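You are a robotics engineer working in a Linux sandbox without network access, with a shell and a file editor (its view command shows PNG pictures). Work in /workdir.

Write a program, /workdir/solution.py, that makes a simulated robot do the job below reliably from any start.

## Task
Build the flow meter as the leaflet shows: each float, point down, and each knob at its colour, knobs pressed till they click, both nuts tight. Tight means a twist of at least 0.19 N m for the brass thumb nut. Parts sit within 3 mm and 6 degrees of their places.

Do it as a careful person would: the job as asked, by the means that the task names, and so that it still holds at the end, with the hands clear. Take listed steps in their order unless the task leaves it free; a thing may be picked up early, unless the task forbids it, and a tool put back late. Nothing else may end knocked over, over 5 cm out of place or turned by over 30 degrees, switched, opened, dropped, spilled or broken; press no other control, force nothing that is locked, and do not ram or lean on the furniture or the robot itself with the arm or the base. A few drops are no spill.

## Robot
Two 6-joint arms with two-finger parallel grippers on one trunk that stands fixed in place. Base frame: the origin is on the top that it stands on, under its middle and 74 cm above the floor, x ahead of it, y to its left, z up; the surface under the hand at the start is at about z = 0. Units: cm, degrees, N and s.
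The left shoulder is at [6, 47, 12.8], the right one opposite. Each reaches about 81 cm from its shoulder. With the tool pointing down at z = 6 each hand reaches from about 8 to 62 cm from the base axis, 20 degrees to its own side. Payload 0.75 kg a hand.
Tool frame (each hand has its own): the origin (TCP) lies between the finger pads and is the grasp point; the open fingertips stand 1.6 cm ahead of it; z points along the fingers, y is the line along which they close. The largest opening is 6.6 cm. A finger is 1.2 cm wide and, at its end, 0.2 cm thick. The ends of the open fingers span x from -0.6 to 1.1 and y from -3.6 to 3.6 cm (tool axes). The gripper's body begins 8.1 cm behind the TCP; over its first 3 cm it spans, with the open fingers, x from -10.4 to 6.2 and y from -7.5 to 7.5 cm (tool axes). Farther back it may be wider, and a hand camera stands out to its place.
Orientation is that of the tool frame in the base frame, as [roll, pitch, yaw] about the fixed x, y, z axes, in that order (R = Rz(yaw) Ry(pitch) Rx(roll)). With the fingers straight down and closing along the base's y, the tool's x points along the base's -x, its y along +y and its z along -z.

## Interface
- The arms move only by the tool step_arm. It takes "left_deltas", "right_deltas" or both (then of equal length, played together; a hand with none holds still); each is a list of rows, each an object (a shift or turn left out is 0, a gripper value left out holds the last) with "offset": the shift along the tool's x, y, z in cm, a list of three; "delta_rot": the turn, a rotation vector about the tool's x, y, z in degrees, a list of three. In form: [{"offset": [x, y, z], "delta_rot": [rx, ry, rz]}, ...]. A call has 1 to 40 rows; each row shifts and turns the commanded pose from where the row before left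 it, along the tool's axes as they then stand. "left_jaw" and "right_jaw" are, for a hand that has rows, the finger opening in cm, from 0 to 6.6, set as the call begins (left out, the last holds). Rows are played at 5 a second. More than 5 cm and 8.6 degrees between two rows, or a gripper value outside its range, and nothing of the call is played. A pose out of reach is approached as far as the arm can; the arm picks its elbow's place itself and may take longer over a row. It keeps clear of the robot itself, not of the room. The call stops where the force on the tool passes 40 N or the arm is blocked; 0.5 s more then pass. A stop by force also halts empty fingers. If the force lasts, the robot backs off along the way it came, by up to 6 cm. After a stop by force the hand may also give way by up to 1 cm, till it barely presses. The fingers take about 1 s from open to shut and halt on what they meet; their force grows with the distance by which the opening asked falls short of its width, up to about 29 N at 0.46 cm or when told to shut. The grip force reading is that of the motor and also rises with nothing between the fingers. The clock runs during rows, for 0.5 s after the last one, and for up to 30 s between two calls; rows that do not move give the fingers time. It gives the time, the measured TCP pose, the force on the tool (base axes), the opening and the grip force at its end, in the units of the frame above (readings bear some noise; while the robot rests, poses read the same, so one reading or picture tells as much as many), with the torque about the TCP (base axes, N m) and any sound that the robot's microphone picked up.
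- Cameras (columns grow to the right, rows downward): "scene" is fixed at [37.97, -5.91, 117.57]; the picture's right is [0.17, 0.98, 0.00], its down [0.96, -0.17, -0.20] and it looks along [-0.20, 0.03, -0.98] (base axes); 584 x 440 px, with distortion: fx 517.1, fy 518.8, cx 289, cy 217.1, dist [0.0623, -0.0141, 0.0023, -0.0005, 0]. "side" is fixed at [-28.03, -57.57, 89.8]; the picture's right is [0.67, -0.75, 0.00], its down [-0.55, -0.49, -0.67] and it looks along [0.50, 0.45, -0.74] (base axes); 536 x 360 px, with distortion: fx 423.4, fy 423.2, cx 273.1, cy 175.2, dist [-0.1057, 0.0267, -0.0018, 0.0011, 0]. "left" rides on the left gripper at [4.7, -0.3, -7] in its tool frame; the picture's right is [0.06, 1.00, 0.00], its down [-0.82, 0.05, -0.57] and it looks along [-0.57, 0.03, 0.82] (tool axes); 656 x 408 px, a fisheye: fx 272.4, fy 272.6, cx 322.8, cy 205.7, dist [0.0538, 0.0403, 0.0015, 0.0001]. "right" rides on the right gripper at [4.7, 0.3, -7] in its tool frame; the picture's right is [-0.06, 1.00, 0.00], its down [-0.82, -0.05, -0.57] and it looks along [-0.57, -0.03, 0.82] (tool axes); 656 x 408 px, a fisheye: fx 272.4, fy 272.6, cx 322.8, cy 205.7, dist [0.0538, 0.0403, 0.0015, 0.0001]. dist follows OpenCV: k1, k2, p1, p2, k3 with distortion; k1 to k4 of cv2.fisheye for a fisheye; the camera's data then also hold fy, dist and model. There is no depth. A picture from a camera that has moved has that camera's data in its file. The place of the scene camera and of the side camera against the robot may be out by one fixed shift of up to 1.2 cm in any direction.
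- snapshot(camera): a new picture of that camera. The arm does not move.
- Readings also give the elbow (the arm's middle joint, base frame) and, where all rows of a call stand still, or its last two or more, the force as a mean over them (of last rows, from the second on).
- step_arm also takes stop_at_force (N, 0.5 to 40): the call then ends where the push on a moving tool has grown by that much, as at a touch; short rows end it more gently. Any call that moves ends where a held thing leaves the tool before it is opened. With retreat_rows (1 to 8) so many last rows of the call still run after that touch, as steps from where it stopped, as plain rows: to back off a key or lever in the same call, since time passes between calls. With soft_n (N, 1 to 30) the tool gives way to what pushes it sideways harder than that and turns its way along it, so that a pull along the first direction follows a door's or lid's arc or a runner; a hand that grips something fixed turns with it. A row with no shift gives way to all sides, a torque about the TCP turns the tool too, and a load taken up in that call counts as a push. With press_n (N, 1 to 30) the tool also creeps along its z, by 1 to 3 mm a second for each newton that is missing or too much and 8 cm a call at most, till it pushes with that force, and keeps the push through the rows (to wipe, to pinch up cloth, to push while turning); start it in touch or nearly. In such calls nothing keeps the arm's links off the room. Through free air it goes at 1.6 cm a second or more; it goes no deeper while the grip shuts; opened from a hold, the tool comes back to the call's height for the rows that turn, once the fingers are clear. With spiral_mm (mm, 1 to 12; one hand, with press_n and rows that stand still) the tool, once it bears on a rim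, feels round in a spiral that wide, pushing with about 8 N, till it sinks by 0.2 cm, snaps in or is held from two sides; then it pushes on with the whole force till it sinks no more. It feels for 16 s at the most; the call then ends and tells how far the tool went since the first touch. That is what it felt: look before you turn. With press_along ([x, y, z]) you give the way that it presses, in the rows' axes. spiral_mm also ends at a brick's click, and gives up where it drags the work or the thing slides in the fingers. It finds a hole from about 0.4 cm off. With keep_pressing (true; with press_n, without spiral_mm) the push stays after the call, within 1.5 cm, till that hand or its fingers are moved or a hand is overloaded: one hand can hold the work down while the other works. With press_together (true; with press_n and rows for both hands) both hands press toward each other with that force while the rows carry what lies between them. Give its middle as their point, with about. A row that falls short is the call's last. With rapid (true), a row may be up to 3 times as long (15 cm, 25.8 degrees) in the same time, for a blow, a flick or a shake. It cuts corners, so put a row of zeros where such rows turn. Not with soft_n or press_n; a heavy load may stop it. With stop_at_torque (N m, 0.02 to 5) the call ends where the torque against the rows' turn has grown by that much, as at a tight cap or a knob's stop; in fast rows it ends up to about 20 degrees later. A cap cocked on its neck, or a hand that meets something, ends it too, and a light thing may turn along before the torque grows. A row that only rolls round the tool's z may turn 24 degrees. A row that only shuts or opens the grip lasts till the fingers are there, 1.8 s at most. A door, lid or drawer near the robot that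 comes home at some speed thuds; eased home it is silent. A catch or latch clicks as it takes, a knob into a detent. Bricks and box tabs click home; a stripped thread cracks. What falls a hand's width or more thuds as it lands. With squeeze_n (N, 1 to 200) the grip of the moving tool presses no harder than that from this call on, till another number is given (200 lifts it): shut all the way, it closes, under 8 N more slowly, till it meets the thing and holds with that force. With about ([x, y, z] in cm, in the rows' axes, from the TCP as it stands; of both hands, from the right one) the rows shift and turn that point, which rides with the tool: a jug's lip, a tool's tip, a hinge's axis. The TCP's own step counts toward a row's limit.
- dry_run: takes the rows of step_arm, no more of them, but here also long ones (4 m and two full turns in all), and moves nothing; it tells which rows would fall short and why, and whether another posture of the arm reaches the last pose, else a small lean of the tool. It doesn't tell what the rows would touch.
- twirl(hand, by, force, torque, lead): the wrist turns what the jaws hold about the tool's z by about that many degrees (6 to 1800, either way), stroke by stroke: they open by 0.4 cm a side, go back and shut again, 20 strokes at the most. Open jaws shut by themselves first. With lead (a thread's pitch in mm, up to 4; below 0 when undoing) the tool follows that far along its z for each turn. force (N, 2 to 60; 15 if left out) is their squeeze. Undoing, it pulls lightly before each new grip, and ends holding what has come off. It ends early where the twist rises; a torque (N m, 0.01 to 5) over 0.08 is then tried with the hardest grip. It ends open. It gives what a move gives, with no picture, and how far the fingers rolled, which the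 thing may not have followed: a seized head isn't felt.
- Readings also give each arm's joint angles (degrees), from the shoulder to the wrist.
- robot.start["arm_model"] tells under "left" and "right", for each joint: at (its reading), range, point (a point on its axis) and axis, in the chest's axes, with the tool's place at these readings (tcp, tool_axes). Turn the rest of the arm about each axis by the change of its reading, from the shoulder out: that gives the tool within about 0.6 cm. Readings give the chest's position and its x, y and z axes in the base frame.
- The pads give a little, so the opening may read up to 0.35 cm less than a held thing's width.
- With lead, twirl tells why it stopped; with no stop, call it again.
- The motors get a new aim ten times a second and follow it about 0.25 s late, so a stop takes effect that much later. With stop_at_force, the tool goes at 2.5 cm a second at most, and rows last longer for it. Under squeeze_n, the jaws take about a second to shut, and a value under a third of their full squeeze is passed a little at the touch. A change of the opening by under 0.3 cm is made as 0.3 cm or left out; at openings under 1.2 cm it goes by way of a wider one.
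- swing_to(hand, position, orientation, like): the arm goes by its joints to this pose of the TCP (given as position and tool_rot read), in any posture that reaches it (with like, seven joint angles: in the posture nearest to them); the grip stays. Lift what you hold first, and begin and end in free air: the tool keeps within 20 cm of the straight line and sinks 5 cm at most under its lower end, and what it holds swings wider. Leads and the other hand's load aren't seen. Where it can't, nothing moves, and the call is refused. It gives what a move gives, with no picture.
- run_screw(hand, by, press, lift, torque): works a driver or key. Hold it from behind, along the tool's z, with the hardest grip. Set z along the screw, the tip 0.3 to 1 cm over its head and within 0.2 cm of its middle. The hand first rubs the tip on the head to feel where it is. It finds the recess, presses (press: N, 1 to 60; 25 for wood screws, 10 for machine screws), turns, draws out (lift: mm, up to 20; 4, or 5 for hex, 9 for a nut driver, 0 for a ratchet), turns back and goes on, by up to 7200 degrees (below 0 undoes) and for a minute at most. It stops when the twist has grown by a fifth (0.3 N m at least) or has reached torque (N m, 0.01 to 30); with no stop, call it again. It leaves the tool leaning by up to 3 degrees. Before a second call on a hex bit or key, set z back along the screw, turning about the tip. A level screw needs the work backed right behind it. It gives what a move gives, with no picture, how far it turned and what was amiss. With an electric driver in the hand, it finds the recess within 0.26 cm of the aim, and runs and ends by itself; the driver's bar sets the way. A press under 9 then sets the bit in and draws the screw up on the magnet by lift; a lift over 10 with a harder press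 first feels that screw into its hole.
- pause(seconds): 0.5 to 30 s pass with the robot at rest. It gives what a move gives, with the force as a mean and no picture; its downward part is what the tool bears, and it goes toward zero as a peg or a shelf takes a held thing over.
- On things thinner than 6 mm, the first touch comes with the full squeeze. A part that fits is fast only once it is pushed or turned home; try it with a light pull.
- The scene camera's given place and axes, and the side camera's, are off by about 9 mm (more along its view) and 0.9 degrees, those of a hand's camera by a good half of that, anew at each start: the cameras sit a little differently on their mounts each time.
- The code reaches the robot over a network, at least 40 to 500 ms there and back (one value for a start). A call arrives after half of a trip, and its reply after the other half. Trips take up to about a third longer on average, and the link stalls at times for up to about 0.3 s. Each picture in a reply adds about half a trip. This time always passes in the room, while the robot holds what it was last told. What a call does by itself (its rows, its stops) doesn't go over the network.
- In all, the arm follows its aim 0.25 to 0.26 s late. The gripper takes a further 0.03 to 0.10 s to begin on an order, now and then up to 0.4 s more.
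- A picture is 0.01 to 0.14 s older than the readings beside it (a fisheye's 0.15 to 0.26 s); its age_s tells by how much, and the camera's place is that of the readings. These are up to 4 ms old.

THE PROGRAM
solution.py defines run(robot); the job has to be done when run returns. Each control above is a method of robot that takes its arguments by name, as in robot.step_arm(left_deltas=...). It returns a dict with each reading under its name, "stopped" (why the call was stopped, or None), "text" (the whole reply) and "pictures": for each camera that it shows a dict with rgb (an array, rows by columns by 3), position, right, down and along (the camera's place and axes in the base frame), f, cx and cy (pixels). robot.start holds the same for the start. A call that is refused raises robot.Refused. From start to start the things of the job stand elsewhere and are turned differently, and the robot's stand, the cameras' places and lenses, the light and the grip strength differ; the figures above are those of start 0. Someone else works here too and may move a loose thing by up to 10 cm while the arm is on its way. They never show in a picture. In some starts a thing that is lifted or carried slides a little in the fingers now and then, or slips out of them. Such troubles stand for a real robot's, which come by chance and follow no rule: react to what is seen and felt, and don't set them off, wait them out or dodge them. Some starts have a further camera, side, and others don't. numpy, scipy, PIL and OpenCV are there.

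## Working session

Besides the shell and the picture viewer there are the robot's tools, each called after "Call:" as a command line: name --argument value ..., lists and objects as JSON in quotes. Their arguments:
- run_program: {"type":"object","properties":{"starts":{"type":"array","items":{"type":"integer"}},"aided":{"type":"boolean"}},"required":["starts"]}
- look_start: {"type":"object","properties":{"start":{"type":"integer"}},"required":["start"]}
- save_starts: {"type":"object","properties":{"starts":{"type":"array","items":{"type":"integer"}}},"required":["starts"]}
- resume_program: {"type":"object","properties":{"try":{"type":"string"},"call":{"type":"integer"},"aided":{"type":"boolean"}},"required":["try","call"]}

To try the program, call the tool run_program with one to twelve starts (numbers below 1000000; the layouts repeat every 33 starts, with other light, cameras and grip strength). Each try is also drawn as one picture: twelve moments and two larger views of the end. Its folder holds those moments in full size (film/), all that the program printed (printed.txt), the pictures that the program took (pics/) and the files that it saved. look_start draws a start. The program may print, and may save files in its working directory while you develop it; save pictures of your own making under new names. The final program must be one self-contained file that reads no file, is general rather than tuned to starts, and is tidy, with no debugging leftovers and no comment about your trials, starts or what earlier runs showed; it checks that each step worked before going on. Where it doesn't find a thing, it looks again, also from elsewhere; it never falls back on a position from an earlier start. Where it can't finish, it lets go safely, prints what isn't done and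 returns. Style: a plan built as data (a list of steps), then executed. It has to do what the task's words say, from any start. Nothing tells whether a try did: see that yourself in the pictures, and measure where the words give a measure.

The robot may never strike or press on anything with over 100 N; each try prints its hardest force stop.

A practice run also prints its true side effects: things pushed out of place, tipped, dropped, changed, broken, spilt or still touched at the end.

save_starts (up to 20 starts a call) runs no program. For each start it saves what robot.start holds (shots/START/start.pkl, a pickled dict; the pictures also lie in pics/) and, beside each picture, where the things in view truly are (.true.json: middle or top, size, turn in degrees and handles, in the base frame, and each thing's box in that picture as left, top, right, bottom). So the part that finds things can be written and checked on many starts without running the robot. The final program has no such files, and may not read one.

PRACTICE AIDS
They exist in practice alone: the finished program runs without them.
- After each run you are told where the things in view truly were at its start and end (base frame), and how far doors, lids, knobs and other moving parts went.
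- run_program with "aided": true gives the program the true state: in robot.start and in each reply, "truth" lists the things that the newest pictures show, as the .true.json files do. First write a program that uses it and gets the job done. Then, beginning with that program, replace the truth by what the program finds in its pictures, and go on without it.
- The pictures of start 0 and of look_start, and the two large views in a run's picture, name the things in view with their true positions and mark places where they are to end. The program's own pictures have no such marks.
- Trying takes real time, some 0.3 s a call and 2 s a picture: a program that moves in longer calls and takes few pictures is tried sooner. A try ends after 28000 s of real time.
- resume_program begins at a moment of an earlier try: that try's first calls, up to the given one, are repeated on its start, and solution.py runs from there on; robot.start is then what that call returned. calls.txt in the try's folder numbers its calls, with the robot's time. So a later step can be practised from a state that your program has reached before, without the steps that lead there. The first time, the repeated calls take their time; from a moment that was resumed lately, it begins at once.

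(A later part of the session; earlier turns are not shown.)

```bash
cd /workdir && cat src/10_geometry.py src/20_arm.py
```

```text
"""Builds the flow meter of the leaflet with two arms and their hand cameras.

Lengths are in cm and angles in degrees. A pose is a 4 x 4 matrix in the base
frame. Every part has its origin in the middle of its foot and its z up.
"""
import copy
import itertools
from dataclasses import dataclass, field, replace
from functools import cached_property

import cv2
import numpy as np
from scipy import ndimage
from scipy.sparse.csgraph import dijkstra
from scipy.spatial.transform import Rotation


class Trouble(Exception):
    """A step did not go as it should; the message tells how."""


class Lost(Trouble):
    """A thing is not where it was thought to be."""


# ---------------------------------------------------------------- geometry

X, Y, Z = np.eye(3)
norm = np.linalg.norm


def unit(v):
    return v / (norm(v, axis=-1, keepdims=True) + 1e-12)


def turn(axis, degrees=1.0):
    """Rotation matrices about an axis, or of a rotation vector."""
    v = np.radians(np.asarray(degrees, float)[..., None] * axis)
    return Rotation.from_rotvec(v.reshape(-1, 3)).as_matrix().reshape(v.shape[:-1] + (3, 3))


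def turn_of(R):
    """The rotation vectors of rotation matrices."""
    return np.degrees(Rotation.from_matrix(R.reshape(-1, 3, 3)).as_rotvec()).reshape(R.shape[:-1])


def pose(place=(0, 0, 0), R=np.eye(3)):
    place = np.asarray(place, float)
    M = np.zeros(np.broadcast_shapes(place.shape[:-1], R.shape[:-2]) + (4, 4))
    M[..., :3, :3], M[..., :3, 3], M[..., 3, 3] = R, place, 1
    return M


def inverse(M):
    R = np.swapaxes(M[..., :3, :3], -1, -2)
    return pose(-(R @ M[..., :3, 3:])[..., 0], R)


def apply(M, points):
    """Points (n x 3, or one) carried by one pose or by a stack of poses."""
    points = np.asarray(points, float)
    if points.ndim == 1:
        return M[..., :3, :3] @ points + M[..., :3, 3]
    return points @ np.swapaxes(M[..., :3, :3], -1, -2) + M[..., None, :3, 3]


def twist(six):
    """The pose of a shift and a rotation vector."""
    six = np.asarray(six, float)
    return pose(six[..., :3], turn(six[..., 3:]))


def twist_of(M):
    return np.concatenate([M[..., :3, 3], turn_of(M[..., :3, :3])], -1)


def flat(x, y, z, yaw=0.0):
    """The pose of something that stands upright."""
    return pose((x, y, z), turn(Z, yaw))


def yaw_of(M):
    return np.degrees(np.arctan2(M[..., 1, 0], M[..., 0, 0]))


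def tilt_of(M):
    return np.degrees(np.arccos(np.clip(M[..., 2, 2], -1, 1)))


def shifted(M, by):
    return pose(by) @ M


def between(A, B, parts):
    """Poses on the straight way from A to B, at these parts of it."""
    parts = np.asarray(parts, float)
    R = A[:3, :3] @ turn(turn_of(A[:3, :3].T @ B[:3, :3]), parts)
    return pose(A[:3, 3] + parts[:, None] * (B[:3, 3] - A[:3, 3]), R)


def downward(yaw, lean=0.0):
    """Tool axes with the fingers down, leaning toward the yaw's direction by lean."""
    return turn(Z, yaw) @ turn(Y, 180 - np.asarray(lean, float))


def grid(*axes):
    """All combinations of the values, as one array for each axis."""
    return [a.ravel() for a in np.meshgrid(*axes, indexing="ij")]


def log(text, *more):
    print(text)


# ---------------------------------------------------------------- the arms

UPPER_ARM, FOREARM, HAND = np.array([6.0, 0.0, 30.0]), 30.0, 20.0
JOINT_LOW = np.array([-165, -95, 22, -110, 14, -170.0])
JOINT_HIGH = np.array([165, 66, 165, 110, 122, 170.0])
SLACK = np.array([0.2, 0.5, 0.3, 0.12, 0.17, 0.22])  # how far friction holds each joint behind its aim
STIFFNESS = np.array([43, 265, 227, 10.4, 37, 10.4])  # N m for each radian
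ROLL = np.eye(6)[5]
WIDE_OPEN = 6.6


class Arm:
    """One arm with its gripper and camera.

    The joints' readings are off by constant offsets, and the shoulder is not
    quite where it is said to be; the calibration finds both. joints and pose
    are the corrected ones, and so are all goals.
    """

    def __init__(self, robot, side):
        self.robot, self.side = robot, side
        start = robot.start
        self.shoulder = np.add(start["arm_model"][side]["point"][1], start["chest position"])
        self.outward = np.sign(self.shoulder[1])
        self.offsets, self.misplaced, self.sag = np.zeros(6), pose(), np.zeros(6)
        self.sounds = []
        self.read(start)
        self.given_mount = inverse(self.reading) @ camera_pose(start["pictures"][side])
        self.mount, self.seen_mount = self.given_mount, None
        self.command = self.reading
        self.jaw = self.opening
        self.load = None

    def links(self, q):
        """The elbow's and the wrist's places and the tool's pose at these joint angles."""
        q = np.moveaxis(np.asarray(q, float), -1, 0)
        upper = turn(Z, q[0]) @ turn(Y, q[1])
        fore = upper @ turn(Y, q[2] - 90)
        tool = fore @ turn(X, q[3]) @ turn(Y, q[4]) @ turn(X, q[5]) @ turn(Y, 90)
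        elbow = self.shoulder + upper @ UPPER_ARM
        wrist = elbow + FOREARM * fore[..., 0]
        tool = pose(wrist + HAND * tool[..., 2], tool)
        return apply(self.misplaced, elbow), apply(self.misplaced, wrist), self.misplaced @ tool

    def tool_at(self, q):
        return self.links(q)[2]

    def joints_for(self, tool):
        """Joint angles, elbow up, for tool poses; NaN where the arm is too short."""
        tool = inverse(self.misplaced) @ tool
        x, y, z = np.moveaxis(tool[..., :3, 3] - HAND * tool[..., :3, 2] - self.shoulder, -1, 0)
        far, upper = np.sqrt(x * x + y * y + z * z), norm(UPPER_ARM)
        short = far > upper + FOREARM - 0.05
        at_shoulder = np.arccos(np.clip((upper**2 + far**2 - FOREARM**2) / (2 * upper * far), -1, 1))
        at_elbow = np.arccos(np.clip((upper**2 + FOREARM**2 - far**2) / (2 * upper * FOREARM), -1, 1))
        crank = np.arctan2(UPPER_ARM[0], UPPER_ARM[2])
        a, b, c = np.degrees([np.arctan2(y, x), np.arctan2(np.hypot(x, y), z) - at_shoulder - crank,
                              np.pi - at_elbow + crank])
        M = np.swapaxes(turn(Z, a) @ turn(Y, b + c - 90), -1, -2) @ tool[..., :3, :3] @ turn(Y, -90)
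        d, e, f = np.degrees([np.arctan2(M[..., 1, 0], -M[..., 2, 0]), np.arccos(np.clip(M[..., 0, 0], -1, 1)),
                              np.arctan2(M[..., 0, 1], M[..., 0, 2])])
        return np.where(short[..., None], np.nan, np.stack([a, b, c, d, e, f], -1))

    def leeway(self, q):
        """How far joint angles are from the nearest end of their range; below 0 out of reach."""
        return np.nan_to_num(np.minimum(q - JOINT_LOW, JOINT_HIGH - q).min(-1), nan=-99)

    def read(self, reply):
        side = self.side
        R = Rotation.from_euler("xyz", reply[side + "_tool_rot"], degrees=True).as_matrix()
        self.reading = pose(reply[side + "_position"], R)
        self.opening = reply[side + "_grip_width"]
        self.reply = reply
        self.sounds += [line for line in reply["text"].splitlines() if line.startswith("heard")]

    def corrected(self, reading):
        """The true joint angles at a pose as the robot reads it."""
        return self.joints_for(self.misplaced @ reading) + self.offsets

    def as_read(self, q):
        return inverse(self.misplaced) @ self.tool_at(np.asarray(q) - self.offsets)

    @property
    def joints(self):
        return self.corrected(self.reading)

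    @property
    def pose(self):
        return self.tool_at(self.joints)

    def divide(self, path, step, angle, eased=False):
        """The path from its first set of joint angles on, in legs of at most this step and angle."""
        legs = []
        for a, b in zip(path, path[1:]):
            poses = self.tool_at(np.linspace(a, b, 7))
            moves = 6 * twist_of(inverse(poses[:-1]) @ poses[1:])
            count = max(norm(moves[:, :3], axis=1).max() / step, norm(moves[:, 3:], axis=1).max() / angle,
                        np.abs(b - a).max() / angle)
            parts = np.linspace(0, 1, int(1.5 * count + 3 if eased else count + 2))[1:, None]
            legs += list(a + (b - a) * (parts**2 * (3 - 2 * parts) if eased else parts))
        return np.array(legs)

    def rows(self, poses):
        """Rows that lead through these poses, to two decimals as the robot takes them, and the pose at their end."""
        rows, here = [], self.command
        for goal in poses:
            step = np.round(twist_of(inverse(here) @ goal), 2)
            rows.append({"offset": step[:3].tolist(), "delta_rot": step[3:].tolist()})
            here = here @ twist(step)
        return {self.side + "_deltas": rows}, here

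    def can_reach(self, path):
        """Whether the robot itself finds that the arm can take these joint angles in turn."""
        return "fall short" not in self.robot.dry_run(**self.rows(self.as_read(path))[0])["text"]

    def send(self, goals, jaw=None, **options):
        """Plays a row for each pose, given as the robot reads it. Only a call with options may end early."""
        settings = dict(options)
        if jaw is not None:
            self.jaw = settings[self.side + "_jaw"] = float(np.clip(jaw, 0, WIDE_OPEN))
        for first in range(0, len(goals), 40):
            rows, end = self.rows(goals[first:first + 40])
            self.read(self.robot.step_arm(**rows, **settings))
            why = self.reply["stopped"] or ("out of reach" if "out of reach" in self.reply["text"] else None)
            self.command = self.reading if why else end
            if why and not options:
                raise Trouble(f"the {self.side} arm stopped: {why}")

    def play(self, aims, jaw=None, **options):
        """Aims at each set of joint angles in turn."""
        self.send(self.as_read(self.divide([self.corrected(self.command), *aims], 4.5, 8.0)), jaw, **options)

    def roll(self, by):
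        """Turns the wrist alone; gives the twist (N m) that is read against a clockwise turn."""
        self.send(self.command @ pose(R=turn(Z, np.linspace(0, by, int(abs(by) / 20) + 2)[1:])))
        return self.reply[self.side + "_wrist_torque"][2]

    def follow(self, path, jaw=None, eased=False, learn=0.7):
        """Moves through joint angles, aiming beyond them by what each joint sags and sticks."""
        path = self.divide([self.joints, *path], 3.5, 6.5, eased)
        heading = np.clip(np.diff(path, axis=0, prepend=[self.joints]) / 0.05, -1, 1)
        self.play(path + self.sag + SLACK * heading, jaw)
        self.sag = np.clip(self.sag + learn * np.abs(heading[-1]) * (path[-1] - self.joints), -2, 2)

    def slide(self, goal, step=0.8, **options):
        """Moves the tool on a straight line to a pose."""
        count = int(norm(goal[:3, 3] - self.pose[:3, 3]) / step) + 1
        path = self.joints_for(between(self.pose, goal, np.linspace(0, 1, count + 1)[1:]))
        if not np.isfinite(path).all():
            raise Trouble(f"the {self.side} arm is too short")
        self.follow(path, **options)

    def settle(self, goal, tolerance, point=(0, 0, 1), tries=8):
        """Brings a point of the tool level with and over its place at the goal.

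        Each try backs off a little and comes down again, so that friction
        holds every joint from the side from which it goes on.
        """
        q, lower = self.joints_for(np.array([goal, shifted(goal, -0.5 * Z)]))
        if not np.isfinite(q).all():
            raise Trouble(f"the {self.side} arm is too short")
        down = np.where(lower - q < -0.01, -1, 1)
        back = q - down * [0.3, 0.6, 0.7, 0.4, 0.5, 0.4]
        sag, heights = self.sag, []
        for count in range(tries):
            miss = apply(self.pose, point) - apply(goal, point)
            heights.append(miss[2])
            if norm(miss * [1, 1, 0.5]) < tolerance * (1 + 0.1 * count):
                return
            if count > 2 and min(heights[-3:]) > 0.28:
                self.sag = sag
                raise Trouble(f"something is in the {self.side} hand's way")
            self.follow([back, q - 0.2 * down, q], learn=0.6)

    def push(self, force, point, sink=0.0):
        """Aims each joint beyond its angle by as much as makes a point of the tool bear with a force (N)."""
        q = self.joints
        levers = (apply(self.tool_at(q + 0.01 * np.eye(6)), point) - apply(self.pose, point)) / np.radians(0.01)
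        beyond = np.degrees(0.01 * levers @ force / STIFFNESS)
        lower = np.nan_to_num(self.joints_for(shifted(self.pose, -sink * Z)) - q)
        beyond += lower + SLACK * np.clip((beyond + lower) / 0.2, -1, 1)
        self.play(np.linspace(self.corrected(self.command), q + self.sag + beyond, 4)[1:])

    def grip(self, jaw):
        self.send([self.command], jaw)

    def rest(self, seconds=0.5):
        self.read(self.robot.pause(seconds=seconds))


def camera_pose(picture):
    axes = np.array([picture["right"], picture["down"], picture["along"]], float).T
    return pose(picture["position"], Rotation.from_matrix(axes).as_matrix())
```

Call:
run_program --starts '[1,5,10,3,13,23]' --aided true

```text
start 1: the program ran to its end; ended at 2303 s after 1219 calls; force stops 0; side effects: none; picture: runs/022_start1/film.png
truly, at the start (base frame, cm): flow tube middle [40.1, 39.2, 5.1], turned -93.0 degrees; red float middle [34.0, 34.0, 2.6], turned -93.0 degrees; outlet stopper middle [43.3, -12.6, 2.3], turned 5.0 degrees; flow tube middle [39.8, 33.7, 5.1], turned -93.0 degrees; yellow float middle [32.9, 22.6, 1.1], turned 107.0 degrees; outlet stopper middle [19.1, -33.0, 2.3], turned -70.0 degrees; flow tube middle [39.6, 28.2, 5.1], turned -93.0 degrees; blue float middle [31.4, 38.2, 1.1], turned -73.0 degrees; outlet stopper middle [16.4, -12.3, 2.3], turned -49.0 degrees; spacer sleeve middle [33.0, -12.3, 4.9], turned -84.0 degrees; spacer sleeve middle [34.7, -29.8, 4.9], turned -84.0 degrees; backing plate middle [37.7, -20.7, 5.3], turned -84.0 degrees; head bar middle [23.3, -10.6, 0.8], turned -86.0 degrees; red valve knob middle [12.6, 12.5, 0.9], turned -51.0 degrees; yellow valve knob middle [24.4, 49.7, 0.9], turned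 32.0 degrees; blue valve knob middle [21.2, 32.3, 0.9], turned -152.0 degrees
truly, at the end (base frame, cm): flow tube middle [11.5, -8.2, 1.0], turned 172.0 degrees; red float middle [32.0, 14.7, 3.1], turned -130.0 degrees; outlet stopper middle [29.4, 5.4, 4.0], turned -8.0 degrees; flow tube middle [32.0, 5.5, 6.5], turned -135.0 degrees; yellow float middle [32.1, 10.1, 3.1], turned 39.0 degrees; outlet stopper middle [31.5, 9.0, 5.7], turned -145.0 degrees; flow tube middle [32.0, 14.6, 6.5], turned -105.0 degrees; blue float middle [32.1, 5.4, 3.1], turned -136.0 degrees; outlet stopper middle [32.0, 14.6, 12.4], turned -34.0 degrees; spacer sleeve middle [32.0, 18.6, 7.7], turned -64.0 degrees; spacer sleeve middle [32.0, 1.4, 7.7], turned -56.0 degrees; backing plate middle [37.6, -20.7, 5.3], turned -85.0 degrees; head bar middle [23.3, -10.6, 0.8], turned -86.0 degrees; red valve knob middle [27.8, 14.6, 3.8], turned -66.0 degrees; yellow valve knob middle [27.8, 10.0, 3.8], turned -57.0 degrees; blue valve knob middle [27.8, 5.4, 3.8], turned -121.0 degrees
stopper: the stopper is not to be seen in its place
stopper: the stopper is not to be seen in its place
stopper: the stopper is not where it was
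stopper: no stopper is to be seen
stopper: no stopper is to be seen
stopper: no stopper is to be seen
stopper: no stopper is to be seen
stopper: no stopper is to be seen
stopper: no stopper is to be seen
Stopped, because no stopper is to be seen. Not done: stopper, stopper, backing plate, head bar, nut, nut.

start 5: the program ran to its end; ended at 1370 s after 765 calls; force stops 0; side effects: none; picture: runs/022_start5/film.png
truly, at the start (base frame, cm): flow tube middle [35.8, 36.5, 5.1], turned -90.0 degrees; red float middle [40.4, 32.6, 1.1], turned -27.0 degrees; outlet stopper middle [38.6, -41.3, 2.3], turned 121.0 degrees; flow tube middle [35.8, 31.0, 5.1], turned -90.0 degrees; yellow float middle [30.0, 25.5, 2.6], turned -90.0 degrees; outlet stopper middle [31.6, -35.8, 2.3], turned 59.0 degrees; flow tube middle [35.8, 25.5, 5.1], turned -90.0 degrees; blue float middle [35.0, 42.3, 1.1], turned -169.0 degrees; outlet stopper middle [42.3, 1.1, 2.3], turned -18.0 degrees; spacer sleeve middle [33.2, -11.7, 4.9], turned -102.0 degrees; spacer sleeve middle [29.6, -28.9, 4.9], turned -102.0 degrees; backing plate middle [35.1, -21.1, 5.3], turned -102.0 degrees; head bar middle [14.7, 1.0, 0.8], turned -47.0 degrees; red valve knob middle [24.5, 22.8, 0.9], turned 50.0 degrees; yellow valve knob middle [19.9, 36.4, 0.9], turned -49.0 degrees; blue valve knob middle [14.0, 25.3, 0.9], turned 58.0 degrees
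truly, at the end (base frame, cm): flow tube middle [32.0, 5.0, 6.5], turned -135.0 degrees; red float middle [40.4, 32.6, 1.1], turned -27.0 degrees; outlet stopper middle [38.6, -41.3, 2.3], turned 121.0 degrees; flow tube middle [34.4, 6.5, 4.4], turned -147.0 degrees; yellow float middle [29.8, 25.6, 2.6], turned -89.0 degrees; outlet stopper middle [31.6, -35.8, 2.3], turned 59.0 degrees; flow tube middle [30.3, 3.5, 4.4], turned -168.0 degrees; blue float middle [35.0, 42.3, 1.1], turned -169.0 degrees; outlet stopper middle [42.3, 1.1, 2.3], turned -18.0 degrees; spacer sleeve middle [32.0, 13.7, 7.7], turned -105.0 degrees; spacer sleeve middle [32.0, -3.6, 7.7], turned -75.0 degrees; backing plate middle [35.0, -21.0, 5.3], turned -102.0 degrees; head bar middle [14.7, 1.0, 0.8], turned -47.0 degrees; red valve knob middle [27.8, 9.6, 3.8], turned 36.0 degrees; yellow valve knob middle [27.8, 5.0, 3.8], turned -108.0 degrees; blue valve knob middle [27.8, 0.4, 3.8], turned 59.0 degrees
tube: the tube is not to be seen in its place
tube: no tube is to be seen
tube: no tube is to be seen
tube: no tube is to be seen
tube: no hand can take the tube to its place
tube: no hand can take the tube to its place
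tube: no hand can take the tube to its place
tube: no hand can take the tube to its place
tube: no hand can take the tube to its place
Stopped, because no hand can take the tube to its place. Not done: tube, red float, yellow float, blue float, stopper, stopper, stopper, backing plate, head bar, nut, nut.

start 10: the program ran to its end; ended at 872 s after 590 calls; force stops 0; side effects: fm back is still touched; picture: runs/022_start10/film.png
truly, at the start (base frame, cm): flow tube middle [36.1, 45.7, 5.1], turned -97.0 degrees; red float middle [29.6, 40.9, 2.6], turned -97.0 degrees; outlet stopper middle [33.5, 12.2, 2.3], turned -50.0 degrees; flow tube middle [35.4, 40.2, 5.1], turned -97.0 degrees; yellow float middle [19.1, 26.1, 1.1], turned -70.0 degrees; outlet stopper middle [22.7, -33.0, 2.3], turned 175.0 degrees; flow tube middle [34.7, 34.7, 5.1], turned -97.0 degrees; blue float middle [30.3, 46.4, 2.6], turned -97.0 degrees; outlet stopper middle [18.7, -23.9, 2.3], turned -180.0 degrees; spacer sleeve middle [36.2, 0.7, 4.9], turned -101.0 degrees; spacer sleeve middle [32.7, -16.6, 4.9], turned -101.0 degrees; backing plate middle [38.2, -8.7, 5.3], turned -101.0 degrees; head bar middle [15.1, -12.9, 0.8], turned 21.0 degrees; red valve knob middle [10.5, 23.4, 0.9], turned -151.0 degrees; yellow valve knob middle [20.5, 48.8, 0.9], turned -3.0 degrees; blue valve knob middle [25.3, 28.5, 0.9], turned 165.0 degrees
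truly, at the end (base frame, cm): flow tube middle [27.0, 15.0, 6.5], turned -149.0 degrees; red float middle [27.0, 19.5, 3.1], turned -111.0 degrees; outlet stopper middle [27.0, 19.6, 12.4], turned -110.0 degrees; flow tube middle [27.0, 10.4, 6.5], turned -150.0 degrees; yellow float middle [27.0, 15.0, 3.1], turned -73.0 degrees; outlet stopper middle [27.0, 15.0, 12.4], turned -68.0 degrees; flow tube middle [27.0, 19.6, 6.5], turned -135.0 degrees; blue float middle [27.0, 10.4, 3.1], turned -148.0 degrees; outlet stopper middle [27.0, 10.4, 12.4], turned -150.0 degrees; spacer sleeve middle [27.0, 23.6, 7.7], turned -90.0 degrees; spacer sleeve middle [27.0, 6.4, 7.7], turned -81.0 degrees; backing plate middle [38.0, -8.4, 10.8], turned -102.0 degrees; head bar middle [15.1, -12.9, 0.8], turned 21.0 degrees; red valve knob middle [22.8, 19.6, 3.8], turned -166.0 degrees; yellow valve knob middle [22.8, 15.0, 3.8], turned -92.0 degrees; blue valve knob middle [22.8, 10.4, 3.8], turned -59.0 degrees

start 3: the program ran to its end; ended at 1588 s after 1042 calls; force stops 0; side effects: none; picture: runs/022_start3/film.png
truly, at the start (base frame, cm): flow tube middle [40.8, 34.9, 5.1], turned -76.0 degrees; red float middle [26.4, 25.4, 1.1], turned -14.0 degrees; outlet stopper middle [18.6, -40.6, 1.1], turned 156.0 degrees; flow tube middle [42.2, 29.6, 5.1], turned -76.0 degrees; yellow float middle [30.6, 16.2, 1.1], turned -141.0 degrees; outlet stopper middle [32.0, -51.0, 2.3], turned -32.0 degrees; flow tube middle [43.6, 24.3, 5.1], turned -76.0 degrees; blue float middle [26.3, 33.8, 1.1], turned -157.0 degrees; outlet stopper middle [19.7, -11.1, 2.3], turned 77.0 degrees; spacer sleeve middle [36.9, -18.8, 4.9], turned -101.0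 degrees; spacer sleeve middle [33.4, -36.0, 4.9], turned -101.0 degrees; backing plate middle [38.9, -28.2, 5.3], turned -101.0 degrees; head bar middle [7.6, -22.6, 0.8], turned -58.0 degrees; red valve knob middle [15.3, 4.9, 0.9], turned 4.0 degrees; yellow valve knob middle [1.7, 20.6, 0.9], turned -93.0 degrees; blue valve knob middle [24.2, 14.4, 0.9], turned 134.0 degrees
truly, at the end (base frame, cm): flow tube middle [32.0, 0.0, 6.5], turned -119.0 degrees; red float middle [32.1, 4.6, 3.1], turned -14.0 degrees; outlet stopper middle [32.0, -4.6, 12.4], turned -85.0 degrees; flow tube middle [32.0, -4.6, 6.5], turned -104.0 degrees; yellow float middle [32.1, 0.0, 3.1], turned -164.0 degrees; outlet stopper middle [32.0, 4.6, 12.4], turned 44.0 degrees; flow tube middle [32.0, 4.6, 6.5], turned -105.0 degrees; blue float middle [32.1, -4.6, 3.1], turned -173.0 degrees; outlet stopper middle [32.0, 0.0, 12.4], turned 62.0 degrees; spacer sleeve middle [32.0, -8.6, 7.7], turned -97.0 degrees; spacer sleeve middle [32.0, 8.6, 7.7], turned -53.0 degrees; backing plate middle [33.8, 0.0, 7.1], turned -90.0 degrees; head bar middle [32.0, 0.0, 12.7], turned -90.0 degrees; red valve knob middle [27.8, 4.6, 3.8], turned -105.0 degrees; yellow valve knob middle [27.8, 0.0, 3.8], turned -78.0 degrees; blue valve knob middle [27.8, -4.6, 3.8], turned 134.0 degrees
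red knob: the red knob is not where it was
stopper: the right arm stopped: out of reach

start 13: the program ran to its end; ended at 2320 s after 1244 calls; force stops 0; side effects: none; picture: runs/022_start13/film.png
truly, at the start (base frame, cm): flow tube middle [32.0, 38.5, 5.1], turned -86.0 degrees; red float middle [26.7, 32.6, 2.6], turned -86.0 degrees; outlet stopper middle [37.0, -2.4, 2.3], turned -35.0 degrees; flow tube middle [32.4, 33.0, 5.1], turned -86.0 degrees; yellow float middle [27.1, 27.1, 2.6], turned -86.0 degrees; outlet stopper middle [15.5, -8.2, 2.3], turned -16.0 degrees; flow tube middle [32.8, 27.5, 5.1], turned -86.0 degrees; blue float middle [20.8, 46.3, 1.1], turned 131.0 degrees; outlet stopper middle [6.1, -22.1, 2.3], turned 13.0 degrees; spacer sleeve middle [28.5, -10.4, 4.9], turned -77.0 degrees; spacer sleeve middle [32.4, -27.5, 4.9], turned -77.0 degrees; backing plate middle [34.2, -18.1, 5.3], turned -77.0 degrees; head bar middle [1.8, -16.9, 0.8], turned 34.0 degrees; red valve knob middle [3.5, 25.6, 0.9], turned 34.0 degrees; yellow valve knob middle [16.9, 27.9, 0.9], turned -6.0 degrees; blue valve knob middle [10.3, 36.5, 0.9], turned -30.0 degrees
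truly, at the end (base frame, cm): flow tube middle [34.6, 2.0, 1.0], turned -172.0 degrees; red float middle [26.8, 9.9, 3.1], turned -89.0 degrees; outlet stopper middle [37.3, -2.3, 2.3], turned -36.0 degrees; flow tube middle [29.4, 6.6, 4.4], turned -167.0 degrees; yellow float middle [25.7, 4.4, 4.5], turned 146.0 degrees; outlet stopper middle [15.5, -8.2, 2.3], turned -16.0 degrees; flow tube middle [28.2, -2.2, 4.4], turned 77.0 degrees; blue float middle [20.8, 46.3, 1.1], turned 131.0 degrees; outlet stopper middle [6.1, -22.1, 2.3], turned 13.0 degrees; spacer sleeve middle [27.0, 13.7, 7.7], turned -85.0 degrees; spacer sleeve middle [27.0, -3.6, 7.7], turned -57.0 degrees; backing plate middle [34.2, -18.1, 5.3], turned -77.0 degrees; head bar middle [1.8, -16.9, 0.8], turned 34.0 degrees; red valve knob middle [22.8, 9.6, 3.8], turned 35.0 degrees; yellow valve knob middle [22.8, 5.0, 3.8], turned -36.0 degrees; blue valve knob middle [22.8, 0.4, 3.8], turned -92.0 degrees
tube: something is in the left hand's way
tube: the tube does not go in
yellow float: the yellow float is not to be seen in its place
yellow float: no yellow float is to be seen
yellow float: no yellow float is to be seen
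yellow float: no yellow float is to be seen
yellow float: no yellow float is to be seen
yellow float: no yellow float is to be seen
yellow float: no yellow float is to be seen
yellow float: no yellow float is to be seen
yellow float: no yellow float is to be seen
Stopped, because no yellow float is to be seen. Not done: yellow float, blue float, stopper, stopper, stopper, backing plate, head bar, nut, nut.

start 23: the program ran to its end; ended at 1743 s after 1073 calls; force stops 0; side effects: none; picture: runs/022_start23/film.png
truly, at the start (base frame, cm): flow tube middle [39.8, 22.2, 5.1], turned -97.0 degrees; red float middle [24.1, 14.2, 1.1], turned 57.0 degrees; outlet stopper middle [46.5, -34.5, 2.3], turned 7.0 degrees; flow tube middle [39.1, 16.8, 5.1], turned -97.0 degrees; yellow float middle [24.6, 10.2, 1.1], turned -67.0 degrees; outlet stopper middle [40.2, -55.0, 2.3], turned 75.0 degrees; flow tube middle [38.4, 11.3, 5.1], turned -97.0 degrees; blue float middle [26.4, 27.0, 1.1], turned 91.0 degrees; outlet stopper middle [42.6, -40.1, 2.3], turned -28.0 degrees; spacer sleeve middle [34.0, -28.2, 4.9], turned -89.0 degrees; spacer sleeve middle [34.3, -45.8, 4.9], turned -89.0 degrees; backing plate middle [38.0, -37.0, 5.3], turned -89.0 degrees; head bar middle [9.1, -20.6, 0.8], turned 116.0 degrees; red valve knob middle [7.5, 2.7, 0.9], turned 55.0 degrees; yellow valve knob middle [31.7, 29.4, 0.9], turned 156.0 degrees; blue valve knob middle [18.8, 9.6, 0.9], turned 138.0 degrees
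truly, at the end (base frame, cm): flow tube middle [32.0, -5.4, 6.5], turned -116.0 degrees; red float middle [32.0, -5.5, 3.1], turned 42.0 degrees; outlet stopper middle [32.0, -10.0, 12.4], turned 51.0 degrees; flow tube middle [32.0, -14.6, 6.5], turned -133.0 degrees; yellow float middle [32.1, -10.0, 3.1], turned -86.0 degrees; outlet stopper middle [32.0, -5.4, 12.4], turned 128.0 degrees; flow tube middle [32.0, -10.0, 6.5], turned -113.0 degrees; blue float middle [32.1, -14.6, 3.1], turned 27.0 degrees; outlet stopper middle [32.0, -14.6, 12.4], turned 16.0 degrees; spacer sleeve middle [32.0, -18.6, 7.7], turned -70.0 degrees; spacer sleeve middle [32.0, -1.4, 7.7], turned -50.0 degrees; backing plate middle [33.8, -10.6, 7.6], turned -90.0 degrees; head bar middle [14.4, 0.2, 0.8], turned 90.0 degrees; red valve knob middle [27.8, -5.4, 3.8], turned 146.0 degrees; yellow valve knob middle [27.8, -10.0, 3.8], turned 82.0 degrees; blue valve knob middle [27.8, -14.6, 3.8], turned 154.0 degrees
yellow knob: the yellow knob is not where it was
tube: the tube is held awkwardly
head bar: the head bar does not go all the way down
head bar: the head bar does not go all the way down
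head bar: the head bar does not go all the way down
head bar: the head bar does not go all the way down
head bar: the head bar does not go all the way down
head bar: the head bar does not go all the way down
head bar: the head bar does not go all the way down
head bar: the head bar does not go all the way down
head bar: the head bar does not go all the way down
Stopped, because the head bar does not go all the way down. Not done: head bar, nut, nut.
```

```bash
cd /workdir && cat src/25_view.py src/30_space.py src/35_shapes.py src/40_models.py
```

```text
# ---------------------------------------------------------------- pictures

class View:
    """One picture, with the arm that carried the camera, if any."""

    def __init__(self, picture, arm=None):
        self.lens, self.arm = picture, arm
        self.rgb = picture["rgb"]
        self.given, self.known = camera_pose(picture), (None, None)
        if arm:
            self.read_joints, self.opening = arm.joints - arm.offsets, arm.opening

    @cached_property
    def grain(self):
        """The covariance of the colours' slope from pixel to pixel where the picture is plain."""
        image = cv2.blur(cv2.GaussianBlur(self.rgb.astype(np.float32), (0, 0), 0.65), (1, 3))
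        slopes = np.gradient(image, axis=1)[::3, ::3][self.rgb[::3, ::3, 1] > 60]
        size = norm(slopes, axis=1)
        return np.cov(slopes[size < 2.5 * np.median(size)].T)

    @cached_property
    def blurred(self):
        return cv2.GaussianBlur(self.rgb, (0, 0), 1.0)

    @property
    def tool(self):
        if self.known[0] is not self.arm.offsets:
            self.known = self.arm.offsets, self.arm.tool_at(self.read_joints + self.arm.offsets)
        return self.known[1]

    @property
    def camera(self):
        return self.tool @ self.arm.mount if self.arm else self.given

    def pixels(self, points):
        """Where points, given in the camera's frame, lie in the picture."""
        x, y, z = np.moveaxis(points, -1, 0)
        k = [float(value) for value in self.lens["dist"]]
        if self.lens["model"] == "fisheye":
            r = np.hypot(x, y) + 1e-9
            t = np.minimum(np.arctan2(r, z), 1.7)
            scale = t * (1 + t * t * (k[0] + t * t * (k[1] + t * t * (k[2] + t * t * k[3])))) / r
            a, b = x * scale, y * scale
        else:
            x, y = np.clip(x / np.maximum(z, 1e-3), -1.2, 1.2), np.clip(y / np.maximum(z, 1e-3), -1.2, 1.2)
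            r2 = x * x + y * y
            scale = np.polyval([k[4], k[1], k[0], 1], r2)
            a = x * scale + 2 * k[2] * x * y + k[3] * (r2 + 2 * x * x)
            b = y * scale + 2 * k[3] * x * y + k[2] * (r2 + 2 * y * y)
        return np.stack([self.lens["f"] * a + self.lens["cx"], self.lens["fy"] * b + self.lens["cy"]], -1)

    def project(self, points):
        return self.pixels(apply(inverse(self.camera), points))

    def within(self, uv, border=4):
        """Whether pixels lie in the picture and, for a fisheye, in its lit circle."""
        height, width = self.rgb.shape[:2]
        u, v = np.moveaxis(uv, -1, 0)
        inside = (u > border) & (u < width - 1 - border) & (v > border) & (v < height - 1 - border)
        if self.lens["model"] == "fisheye":
            inside &= np.hypot(u - self.lens["cx"], v - self.lens["cy"]) < 1.12 * self.lens["f"]
        return inside

    def behind_fingers(self, points, margin):
        """Whether the arm's own fingers hide points given in the camera's frame."""
        far = norm(points, axis=-1, keepdims=True)
        steps = np.minimum(np.arange(2.0, 13.0, 0.2), far - 0.15)
        x, y, z = np.moveaxis(apply(self.arm.mount, (points / far)[..., None, :] * steps[..., None]), -1, 0)
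        low, high, inner, outer = finger_section(z)
        y = np.abs(y) - self.opening / 2
        return ((z < FINGERTIP + margin) & (x > low - margin) & (x < high + margin)
                & (y > inner - margin) & (y < outer + margin)).any(-1)


def nearest_views(views, point, count):
    """The views that show a point largest and most centrally."""
    def drawback(view):
        ray = apply(inverse(view.camera), point)
        blocked = not view.within(view.pixels(ray), 12) or view.behind_fingers(ray[None], 0.1)[0]
        return norm(ray) * (2 - unit(ray)[2]) + 100 * blocked

    return sorted(views, key=drawback)[:count]


def sample(image, uv, how=cv2.INTER_LINEAR):
    """The image's values at pixels of any shape."""
    rows = uv.astype(np.float32).reshape(-1, uv.shape[-2], 2)
    values = cv2.remap(image, rows, None, how, borderMode=cv2.BORDER_REPLICATE)
    return values.reshape(uv.shape[:-1] + image.shape[2:])


# ---------------------------------------------------------------- free space

def block(x0, x1, y0, y1, z0, z1, corner=0.0):
    """A solid as its middle, its half sizes and the radius of its upright corners."""
    return [(x0 + x1) / 2, (y0 + y1) / 2, (z0 + z1) / 2, (x1 - x0) / 2, (y1 - y0) / 2, (z1 - z0) / 2, corner]


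def post(x, y, radius, z0, z1):
    return block(x - radius, x + radius, y - radius, y + radius, z0, z1, radius)


class Solids:
    """Solids at their poses, given as pairs of a pose and a list of solids."""

    def __init__(self, groups):
        listed = [(where, solid) for where, solids in groups for solid in solids]
        sizes = np.array([solid for _, solid in listed], np.float32).reshape(-1, 7)
        frames = np.array([where for where, _ in listed]).reshape(-1, 4, 4) @ pose(sizes[:, :3])
        self.into, self.half, self.corner = inverse(frames).astype(np.float32), sizes[:, 3:6], sizes[:, 6]
        extent = (np.abs(frames[:, :3, :3]) @ self.half[..., None])[..., 0]
        self.low, self.high = frames[:, :3, 3] - extent, frames[:, :3, 3] + extent

    def distance(self, points, limit):
        """From each point to the nearest solid: below 0 inside one, and the limit at most."""
        P = np.ascontiguousarray(points.reshape(-1, 3).T, np.float32)
        nearest = np.full(P.shape[1], limit, np.float32)
        near = ((self.low - limit < P.max(1)) & (self.high + limit > P.min(1))).all(1)
        for k in np.flatnonzero(near):
            x, y, z = np.abs(self.into[k, :3, :3] @ P + self.into[k, :3, 3:]) - self.half[k, :, None]
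            side = outside(x + self.corner[k], y + self.corner[k]) - self.corner[k]
            np.minimum(nearest, outside(side, z), out=nearest)
        return nearest.reshape(points.shape[:-1])


def outside(a, b):
    return np.sqrt(np.maximum(a, 0)**2 + np.maximum(b, 0)**2) + np.minimum(np.maximum(a, b), 0)


FINGERTIP = 1.6


def finger_section(z):
    """A finger at this z of the tool: its ends in x, and how far its two faces lie outside the opening."""
    back = FINGERTIP - z
    return (np.maximum(-0.12 - 0.365 * back, -2.7), np.minimum(0.86 + 0.21 * back, 2.4),
            0.1 * back, np.minimum(0.23 + 0.41 * back, 2.9))


def finger_balls():
    balls = []
    for z in (1.47, 1.2, 0.85, 0.4, -0.15, -0.8, -1.6, -2.6, -3.8, -5.2, -6.8):
        low, high, inner, outer = finger_section(z)
        low, radius = min(low, -0.6), (outer - inner) / 2
        count = int(np.clip(np.ceil((high - low) / radius / 2), 2, 5))
        balls += [(x, inner + radius, z, radius) for x in np.linspace(low + radius, high - radius, count)]
    return np.array(balls)


FINGER_BALLS = finger_balls()
BODY_BALLS = np.array(
    [(x, y, -9.9, 2.0) for x in (-2.3, 0.8) for y in (-6, -3, 0, 3, 6)]
    + [(4.7, y, -8.4, 2.0) for y in (-0.8, 0.8)]
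    + [(x, y, z, 2.4) for x, z in ((-5.5, -12.5), (-8.8, -11.3), (-9.0, -14)) for y in (-1.2, 1.2)]
    + [(0, 0, z, 3.8) for z in (-13.5, -17, -20.5)])

COARSE_HAND = np.array([(0, 0, -2, 4.5), (0, -4, -9, 4.5), (0, 4, -9, 4.5), (-7, 0, -12, 4.5), (0, 0, -17, 4.5)])


def hand_balls(opening):
    """Balls (x, y, z, radius) in the tool's frame that fill the gripper."""
    finger = FINGER_BALLS + [0, opening / 2, 0, 0]
    return np.vstack([finger, finger * [1, -1, 1, 1], BODY_BALLS])


def filling(shape, where):
    """Balls that fill a thing at this pose."""
    balls = []
    for solid in np.array(shape.solids):
        radius = max(solid[3:6].min(), min(solid[3:5].min(), 1.2), 0.5)
        spans = np.maximum(solid[3:6] - 0.7 * radius, 0) * (solid[3:6] > 1.01 * radius)
        steps = grid(*(np.linspace(-span, span, int(np.ceil(1.1 * span / max(radius, 0.9))) + 1) for span in spans))
        balls += [(*apply(where, solid[:3] + step), radius) for step in zip(*steps)]
    return np.array(balls)


def arm_balls(arm, q, balls):
    """The middles and radii of the tool's balls, and of some along the arm, at these joint angles."""
    elbow, wrist, tool = arm.links(q)
    along = np.array([0.0, 0.2, 0.4, 0.6, 0.8])[:, None]
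    forearm = elbow[..., None, :] + along * (wrist - elbow)[..., None, :]
    middles = np.concatenate([apply(tool, balls[:, :3]), forearm], -2)
    return middles, np.append(balls[:, 3], [5.0, 4.5, 4.0, 3.5, 3.5])


class Space:
    """The room that one arm has among solids, with these balls riding on its tool."""

    WEIGHTS = np.array([1.0, 1.0, 0.7, 0.4, 0.45, 0.25])

    def __init__(self, arm, solids, balls):
        self.arm, self.solids, self.balls = arm, solids, balls

    def clearance(self, q):
        """The smallest gap at each set of joint angles, up to 3 cm; far below 0 out of reach."""
        q = np.asarray(q)
        gaps = np.full(q.shape[:-1], -9.0)
        valid = np.isfinite(q).all(-1)
        if valid.any():
            middles, radii = arm_balls(self.arm, q[valid], self.balls)
            gaps[valid] = np.minimum((self.solids.distance(middles, 8.0) - radii).min(-1), 3.0)
        return gaps

    def route(self, start, goal, margin=1.8):
        """Joint angles that lead from start to goal with this gap, or with less near ends that have less."""
        ends, end_gaps = self.arm.tool_at([start, goal])[:, :3, 3], self.clearance([start, goal])

        def surplus(q):
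            away = norm(self.arm.tool_at(q)[:, None, :3, 3] - ends, axis=-1)
            return self.clearance(q) - np.minimum((end_gaps - 0.2 + 0.15 * away).min(-1), margin)

        def passable(a, b):
            return surplus(np.linspace(a, b, int(norm((b - a) * self.WEIGHTS) / 1.0) + 2)).min() >= 0

        if passable(start, goal):
            return [goal]
        chance = np.random.default_rng(0)
        level = self.arm.tool_at(np.linspace(start, goal, 5))
        raised = self.arm.joints_for(np.vstack([shifted(level, rise * Z) for rise in (2, 4, 7, 10, 14)]))
        for spread, count in ((0, 0), (8, 300), (16, 300), (30, 500)):
            along = np.clip(chance.uniform(-0.2, 1.2, (count, 1)), 0, 1)
            nodes = np.vstack([raised, start + along * (goal - start) + chance.normal(0, spread, (count, 6))])
            nodes = nodes[self.arm.leeway(nodes) > 0]
            nodes = np.vstack([start, goal, nodes[surplus(nodes) > 0.3][:110]])
            lengths = norm((nodes[:, None] - nodes) * self.WEIGHTS, axis=-1) + 3
            free = set()
            for _ in range(250):
                came_from = dijkstra(lengths, indices=1, return_predecessors=True)[1]
                if came_from[0] < 0:
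                    break
                way = [0]
                while way[-1] != 1:
                    way.append(came_from[way[-1]])
                for a, b in zip(way, way[1:]):
                    if (a, b) not in free and not passable(nodes[a], nodes[b]):
                        lengths[a, b] = lengths[b, a] = 0
                        break
                    free.add((a, b))
                else:
                    return list(nodes[way[1:]])
        raise Trouble(f"the {self.arm.side} arm finds no free way")


# ---------------------------------------------------------------- the things

# Weights of red, green and blue whose sum is higher inside an edge than outside; ANY takes any contrast.
ANY = np.zeros(3)
BRIGHT = np.array([0.3, 0.4, 0.3])
GREY = np.array([0.8, -1.4, 0.6])
PAINTS = {"red": np.array([1, -0.7, -0.3]), "yellow": np.array([0.5, 0.5, -1]), "blue": np.array([-0.8, -0.2, 1])}


def ring(x, y, z, radius, paint, count=20):
    """Samples of an edge, in rows of point, tangent, outward direction and paint."""
    out = turn(Z, (np.arange(count) + 0.5) * 360 / count) @ X
    return np.hstack([(x, y, z) + radius * out, np.cross(Z, out), out, np.tile(paint, (count, 1))])


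def line(a, b, outward, paint, count):
    along = np.subtract(b, a)
    points = a + along * (np.arange(count)[:, None] + 0.5) / count
    return np.hstack([points, np.tile([*unit(along), *outward, *paint], (count, 1))])


def rectangle(x0, x1, y0, y1, z, paint, corner=0.3, spacing=0.7):
    across, along = int((x1 - x0) / spacing) + 1, int((y1 - y0) / spacing) + 1
    return np.vstack(
        [line((x, y0 + corner, z), (x, y1 - corner, z), s * X, paint, along) for x, s in ((x0, -1), (x1, 1))]
        + [line((x0 + corner, y, z), (x1 - corner, y, z), s * Y, paint, across) for y, s in ((y0, -1), (y1, 1))])


@dataclass(eq=False)
class Shape:
    """What a thing fills, and the edges that show it.

    A part also has a paint that sets its outline off, a tint by which it is
    searched for, and holds: the points at which the pads may take it. A
    turned part has a profile of (z, radius) points; the others are blocks.
    """
    name: str
    solids: list
    edges: np.ndarray = field(default_factory=lambda: np.zeros((0, 12)))
    paint: np.ndarray = None
    tint: str = None
    holds: tuple = ()
    profile: np.ndarray = None

    @property
    def height(self):
        return max(solid[2] + solid[5] for solid in self.solids)

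    @property
    def width(self):
        return 2 * max(solid[3] for solid in self.solids)

    @property
    def is_round(self):
        return self.profile is not None

    @property
    def middle(self):
        return self.height / 2 * Z

    @cached_property
    def lying(self):
        """The poses in which the part can rest on its side, with its middle over the origin."""
        z, r = self.profile.T if self.is_round else ((0, self.height), (self.width / 2,) * 2)
        corners = np.float32([*zip(z, r), *zip(z, np.negative(r))])
        hull = cv2.convexHull(corners)[:, 0]
        poses = []
        for a, b in zip(hull, np.roll(hull, -1, 0)):
            axial, radial = unit(b - a)[::-1] * [1, -1]
            if norm(b - a) > 0.8 and radial > 0.5:
                R = turn(Y, np.degrees(np.arccos(-axial)))
                poses.append(pose(-(R @ self.middle) * [1, 1, 0] + (axial * a[0] + radial * a[1]) * Z, R))
        return poses

    def outline(self, eye):
        """The edge samples that face an eye at this point of the thing's frame."""
        edges = self.edges[~hidden(Solids([(pose(), self.solids)]), self.edges[:, :3], eye, -0.04)]
        if self.paint is None:
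            return edges
        if not self.is_round:
            return np.vstack([edges, self.block_silhouette(eye)])
        rim = self.silhouette(eye)
        beside = rim[:, :3] + 0.08 * rim[:, 6:9]
        ray = beside[:, None] + unit(beside - eye)[:, None] * np.arange(-5, 5, 0.1)[:, None]
        radius = np.interp(ray[..., 2], *self.profile.T, left=-1, right=-1)
        return np.vstack([edges, rim[~(norm(ray[..., :2], axis=-1) < radius).any(1)]])

    def block_silhouette(self, eye):
        middle, half, axes = np.array(self.solids[0][:3]), np.array(self.solids[0][3:6]), np.eye(3)
        rows = []
        for a, b in itertools.combinations(range(3), 2):
            along = max(half[3 - a - b] - 0.4, 0.05) * axes[3 - a - b]
            for s, t in itertools.product((1, -1), repeat=2):
                if (s * (eye - middle)[a] > half[a]) != (t * (eye - middle)[b] > half[b]):
                    out = s * axes[a] + t * axes[b]
                    corner = middle + half * out
                    rows.append(line(corner - along, corner + along, out, self.paint, int(4 * along.max()) + 1))
        return np.vstack(rows)

    def silhouette(self, eye):
        z, r = np.vstack([(self.profile[0, 0], 0), self.profile, (self.profile[-1, 0], 0)]).T
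        normals = unit(np.stack([np.diff(z), -np.diff(r)], -1))
        bearing, far = np.degrees(np.arctan2(eye[1], eye[0])), np.hypot(*eye[:2]) + 1e-6
        rows = []
        for k, (radial, axial) in enumerate(normals):
            cosine = (r[k] - axial * (eye[2] - z[k]) / max(radial, 1e-9)) / far
            if radial > 0.1 and abs(cosine) < 1:
                for side in (1, -1):
                    out = turn(Z, bearing + side * np.degrees(np.arccos(cosine))) @ X
                    rows.append(line(r[k] * out + z[k] * Z, r[k + 1] * out + z[k + 1] * Z, radial * out + axial * Z,
                                     self.paint, int(3.5 * (z[k + 1] - z[k]) ** 0.8) + 1))
            if k:
                corner = ring(0, 0, z[k], r[k], self.paint, int(10 + 22 * r[k]))
                faces = [n[0] * corner[:, 6:9] + n[1] * Z for n in normals[k - 1:k + 1]]
                facing = [(face * (eye - corner[:, :3])).sum(1) for face in faces]
                corner[:, 6:9] = unit(faces[0] * np.abs(facing[1])[:, None] + faces[1] * np.abs(facing[0])[:, None])
                rows.append(corner[facing[0] * facing[1] < 0])
        return np.vstack(rows)


def hidden(solids, points, eye, margin):
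    """Whether solids, grown by the margin, stand between the points and the eye."""
    if not len(points):
        return np.zeros(0, bool)
    steps = np.append(np.arange(0.3 + 3 * max(margin, 0), 6, 0.25), np.arange(6, 22, 0.45))
    ray = eye - points
    steps = np.minimum(steps, norm(ray, axis=1, keepdims=True))
    return (solids.distance(points[:, None] + unit(ray)[:, None] * steps[..., None], 1.0) < margin).any(1)


def turned(name, profile, paint, tint, holds, edges=()):
    walls = zip(profile, profile[1:])
    solids = [post(0, 0, max(r0, r1), z0, z1) for (z0, r0), (z1, r1) in walls if z1 > z0]
    edges = np.vstack([np.zeros((0, 12)), *edges])
    return Shape(name, solids, edges, paint, tint, tuple((0, 0, z) for z in holds), np.array(profile, float))


@dataclass(eq=False)
class Thing:
    shape: Shape
    pose: np.ndarray
    state: str = "fixed"  # or, of a part: racked, loose, held, placed, missing

    @property
    def middle(self):
        return apply(self.pose, self.shape.middle)


def solids_of(things):
    return Solids([(thing.pose, thing.shape.solids) for thing in things])


COLOUR_Y = {"red": 4.6, "yellow": 0.0, "blue": -4.6}
DECK, KNOB_DECK, KNOB_X, SLOT_X, ROD_Y, ROD_TOP = 3.5, 2.515, -4.2, 1.73, 8.6, 15.05
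WHITE = GREY + BRIGHT

METER = Shape(
    "meter",
    [block(-6.7, 3.4, -11.85, 11.85, 0, 0.6), block(-2, 2.8, -9.8, 9.8, 0, DECK), block(-6.2, -2, -7.2, 7.2, 0, KNOB_DECK)]
    + [post(KNOB_X, y, 0.3, KNOB_DECK, DECK + 0.5) for y in COLOUR_Y.values()]
    + [block(2.8, 5.0, y - 0.4, y + 0.4, 1.3, 2.5) for y in COLOUR_Y.values()]
    + [post(0, y, 0.3, DECK, ROD_TOP) for y in (ROD_Y, -ROD_Y)],
    np.vstack(
        [ring(KNOB_X, y, KNOB_DECK, radius, side * PAINTS[colour])
         for colour, y in COLOUR_Y.items() for radius, side in ((1.482, 1), (1.093, -1))]
        + [ring(0, y, DECK, 1.421, PAINTS[colour]) for colour, y in COLOUR_Y.items()]
        + [rectangle(-2, 2.805, -9.778, 9.778, DECK, BRIGHT),
           line((-6.183, -6.8, KNOB_DECK), (-6.183, 6.8, KNOB_DECK), -X, BRIGHT, 20)]
        + [line((-5.9, s * 7.16, KNOB_DECK), (-2.6, s * 7.16, KNOB_DECK), s * Y, BRIGHT, 6) for s in (1, -1)]))
METER_BLOCKS = Shape("meter without its foot plate", METER.solids[1:])

FINGERS = Shape("open fingers", [], np.vstack([
    line(np.multiply(a, mirror), np.multiply(b, mirror), np.multiply(outward, mirror), -BRIGHT, count)
    for mirror in ((1, 1, 1), (1, -1, 1)) for a, b, outward, count in (
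        ((0.70, 3.293, 1.5), (0.01, 3.290, 1.5), (0, -1, 0.3), 8),
        ((0.926, 3.658, 1.2), (1.544, 4.906, -1.8), (1, 0.3, 0.3), 18),
        ((-0.218, 3.321, 1.2), (-1.933, 3.800, -3.5), (-0.3, -1, 0), 18))]))

LEAFLET = Shape("leaflet", [block(0.55 * z - 0.2, 18, -21.4, 21.4, z, z + 3) for z in range(0, 27, 3)])

TUBE_RACK = Shape("tube rack", [block(-7.8, 2.2, -8.2, 8.2, 0, 2.4, 0.6)], np.vstack(
    [rectangle(-7.81, 2.21, -8.21, 8.21, 2.4, WHITE, 0.8)]
    + [ring(-5.8, y, 2.4, 0.685, -BRIGHT, 14) for y in (5.5, 0, -5.5)]))
SLEEVE_RACK = Shape("sleeve rack", [block(-5, 5, -10.4, 10.4, 0, 2.2, 0.6)], np.vstack(
    [rectangle(-5.01, 5.01, -10.42, 10.42, 2.2, WHITE, 0.8)]
    + [ring(-3.22, y, 2.2, 0.7, -BRIGHT, 14) for y in (4.4, 0, -4.4)]))

KNOBS = {colour: turned(colour + " knob", [(0, 1), (1.66, 1), (1.8, 0.86)], paint, colour, [1.1])
         for colour, paint in PAINTS.items()}
FLOATS = {colour: turned(colour + " float", [(0, 0.24), (0.55, 0.65), (2.2, 0.65)], paint, colour, [1.85])
          for colour, paint in PAINTS.items()}
STOPPER = turned("stopper", [(0, 0.67), (0.85, 0.67), (0.85, 1.15), (1.72, 1.15), (1.72, 0.41), (3.7, 0.42), (4.6, 0.33)],
                 WHITE, "light", [1.4, 3.3])
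NUT = turned("nut", [(0, 0.57), (0.45, 0.57), (0.45, 0.97), (1.4, 0.97)], PAINTS["yellow"], "yellow", [1.0],
             [ring(0, 0, 1.4, 0.32, -BRIGHT, 16), ring(0, 0, 1.4, 0.97, PAINTS["yellow"], 30)])
SLEEVE = turned("sleeve", [(0, 0.65), (8.5, 0.65)], ANY, "light", [7.2], [ring(0, 0, 8.5, 0.31, -BRIGHT, 12)])
TUBE = turned("tube", [(0, 1), (9, 1)], ANY, "light", [7.6])
PLATE = Shape("backing plate", [block(-0.2, 0.2, -7, 7, 0, 9.4)], paint=ANY, tint="light",
              holds=tuple((0, side * y, 8.75) for side in (1, -1) for y in (1.2, 1.6, 2.2, 3.1)))
BAR = Shape("head bar", [block(-2.2, 2.2, -9.8, 9.8, 0, 1.6)],
            np.vstack([ring(0, y, 1.6, 0.54, -BRIGHT, 12) for y in COLOUR_Y.values()]
                      + [ring(0, y, 1.6, 0.37, -BRIGHT, 10) for y in (ROD_Y, -ROD_Y)]),
            -BRIGHT, "dark", ((0, 0, 1.0),))

# What the racks always hold, and the holes in which a small part may stand.
RACKED = {TUBE_RACK: [(TUBE, flat(0, y, 0.6)) for y in (5.5, 0, -5.5)],
          SLEEVE_RACK: [(SLEEVE, flat(0, y, 0.65)) for y in (8.8, -8.8)] + [(PLATE, flat(3.8, 0, 0.6))]}
HOLES = {TUBE_RACK: [(shape, flat(-5.8, y, 1.5)) for y in (5.5, 0, -5.5) for shape in FLOATS.values()],
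         SLEEVE_RACK: [(STOPPER, flat(-3.2, y, 1.35)) for y in (4.4, 0, -4.4)]}
LOOSE = [*KNOBS.values(), *FLOATS.values(), STOPPER, STOPPER, STOPPER, NUT, NUT]
```

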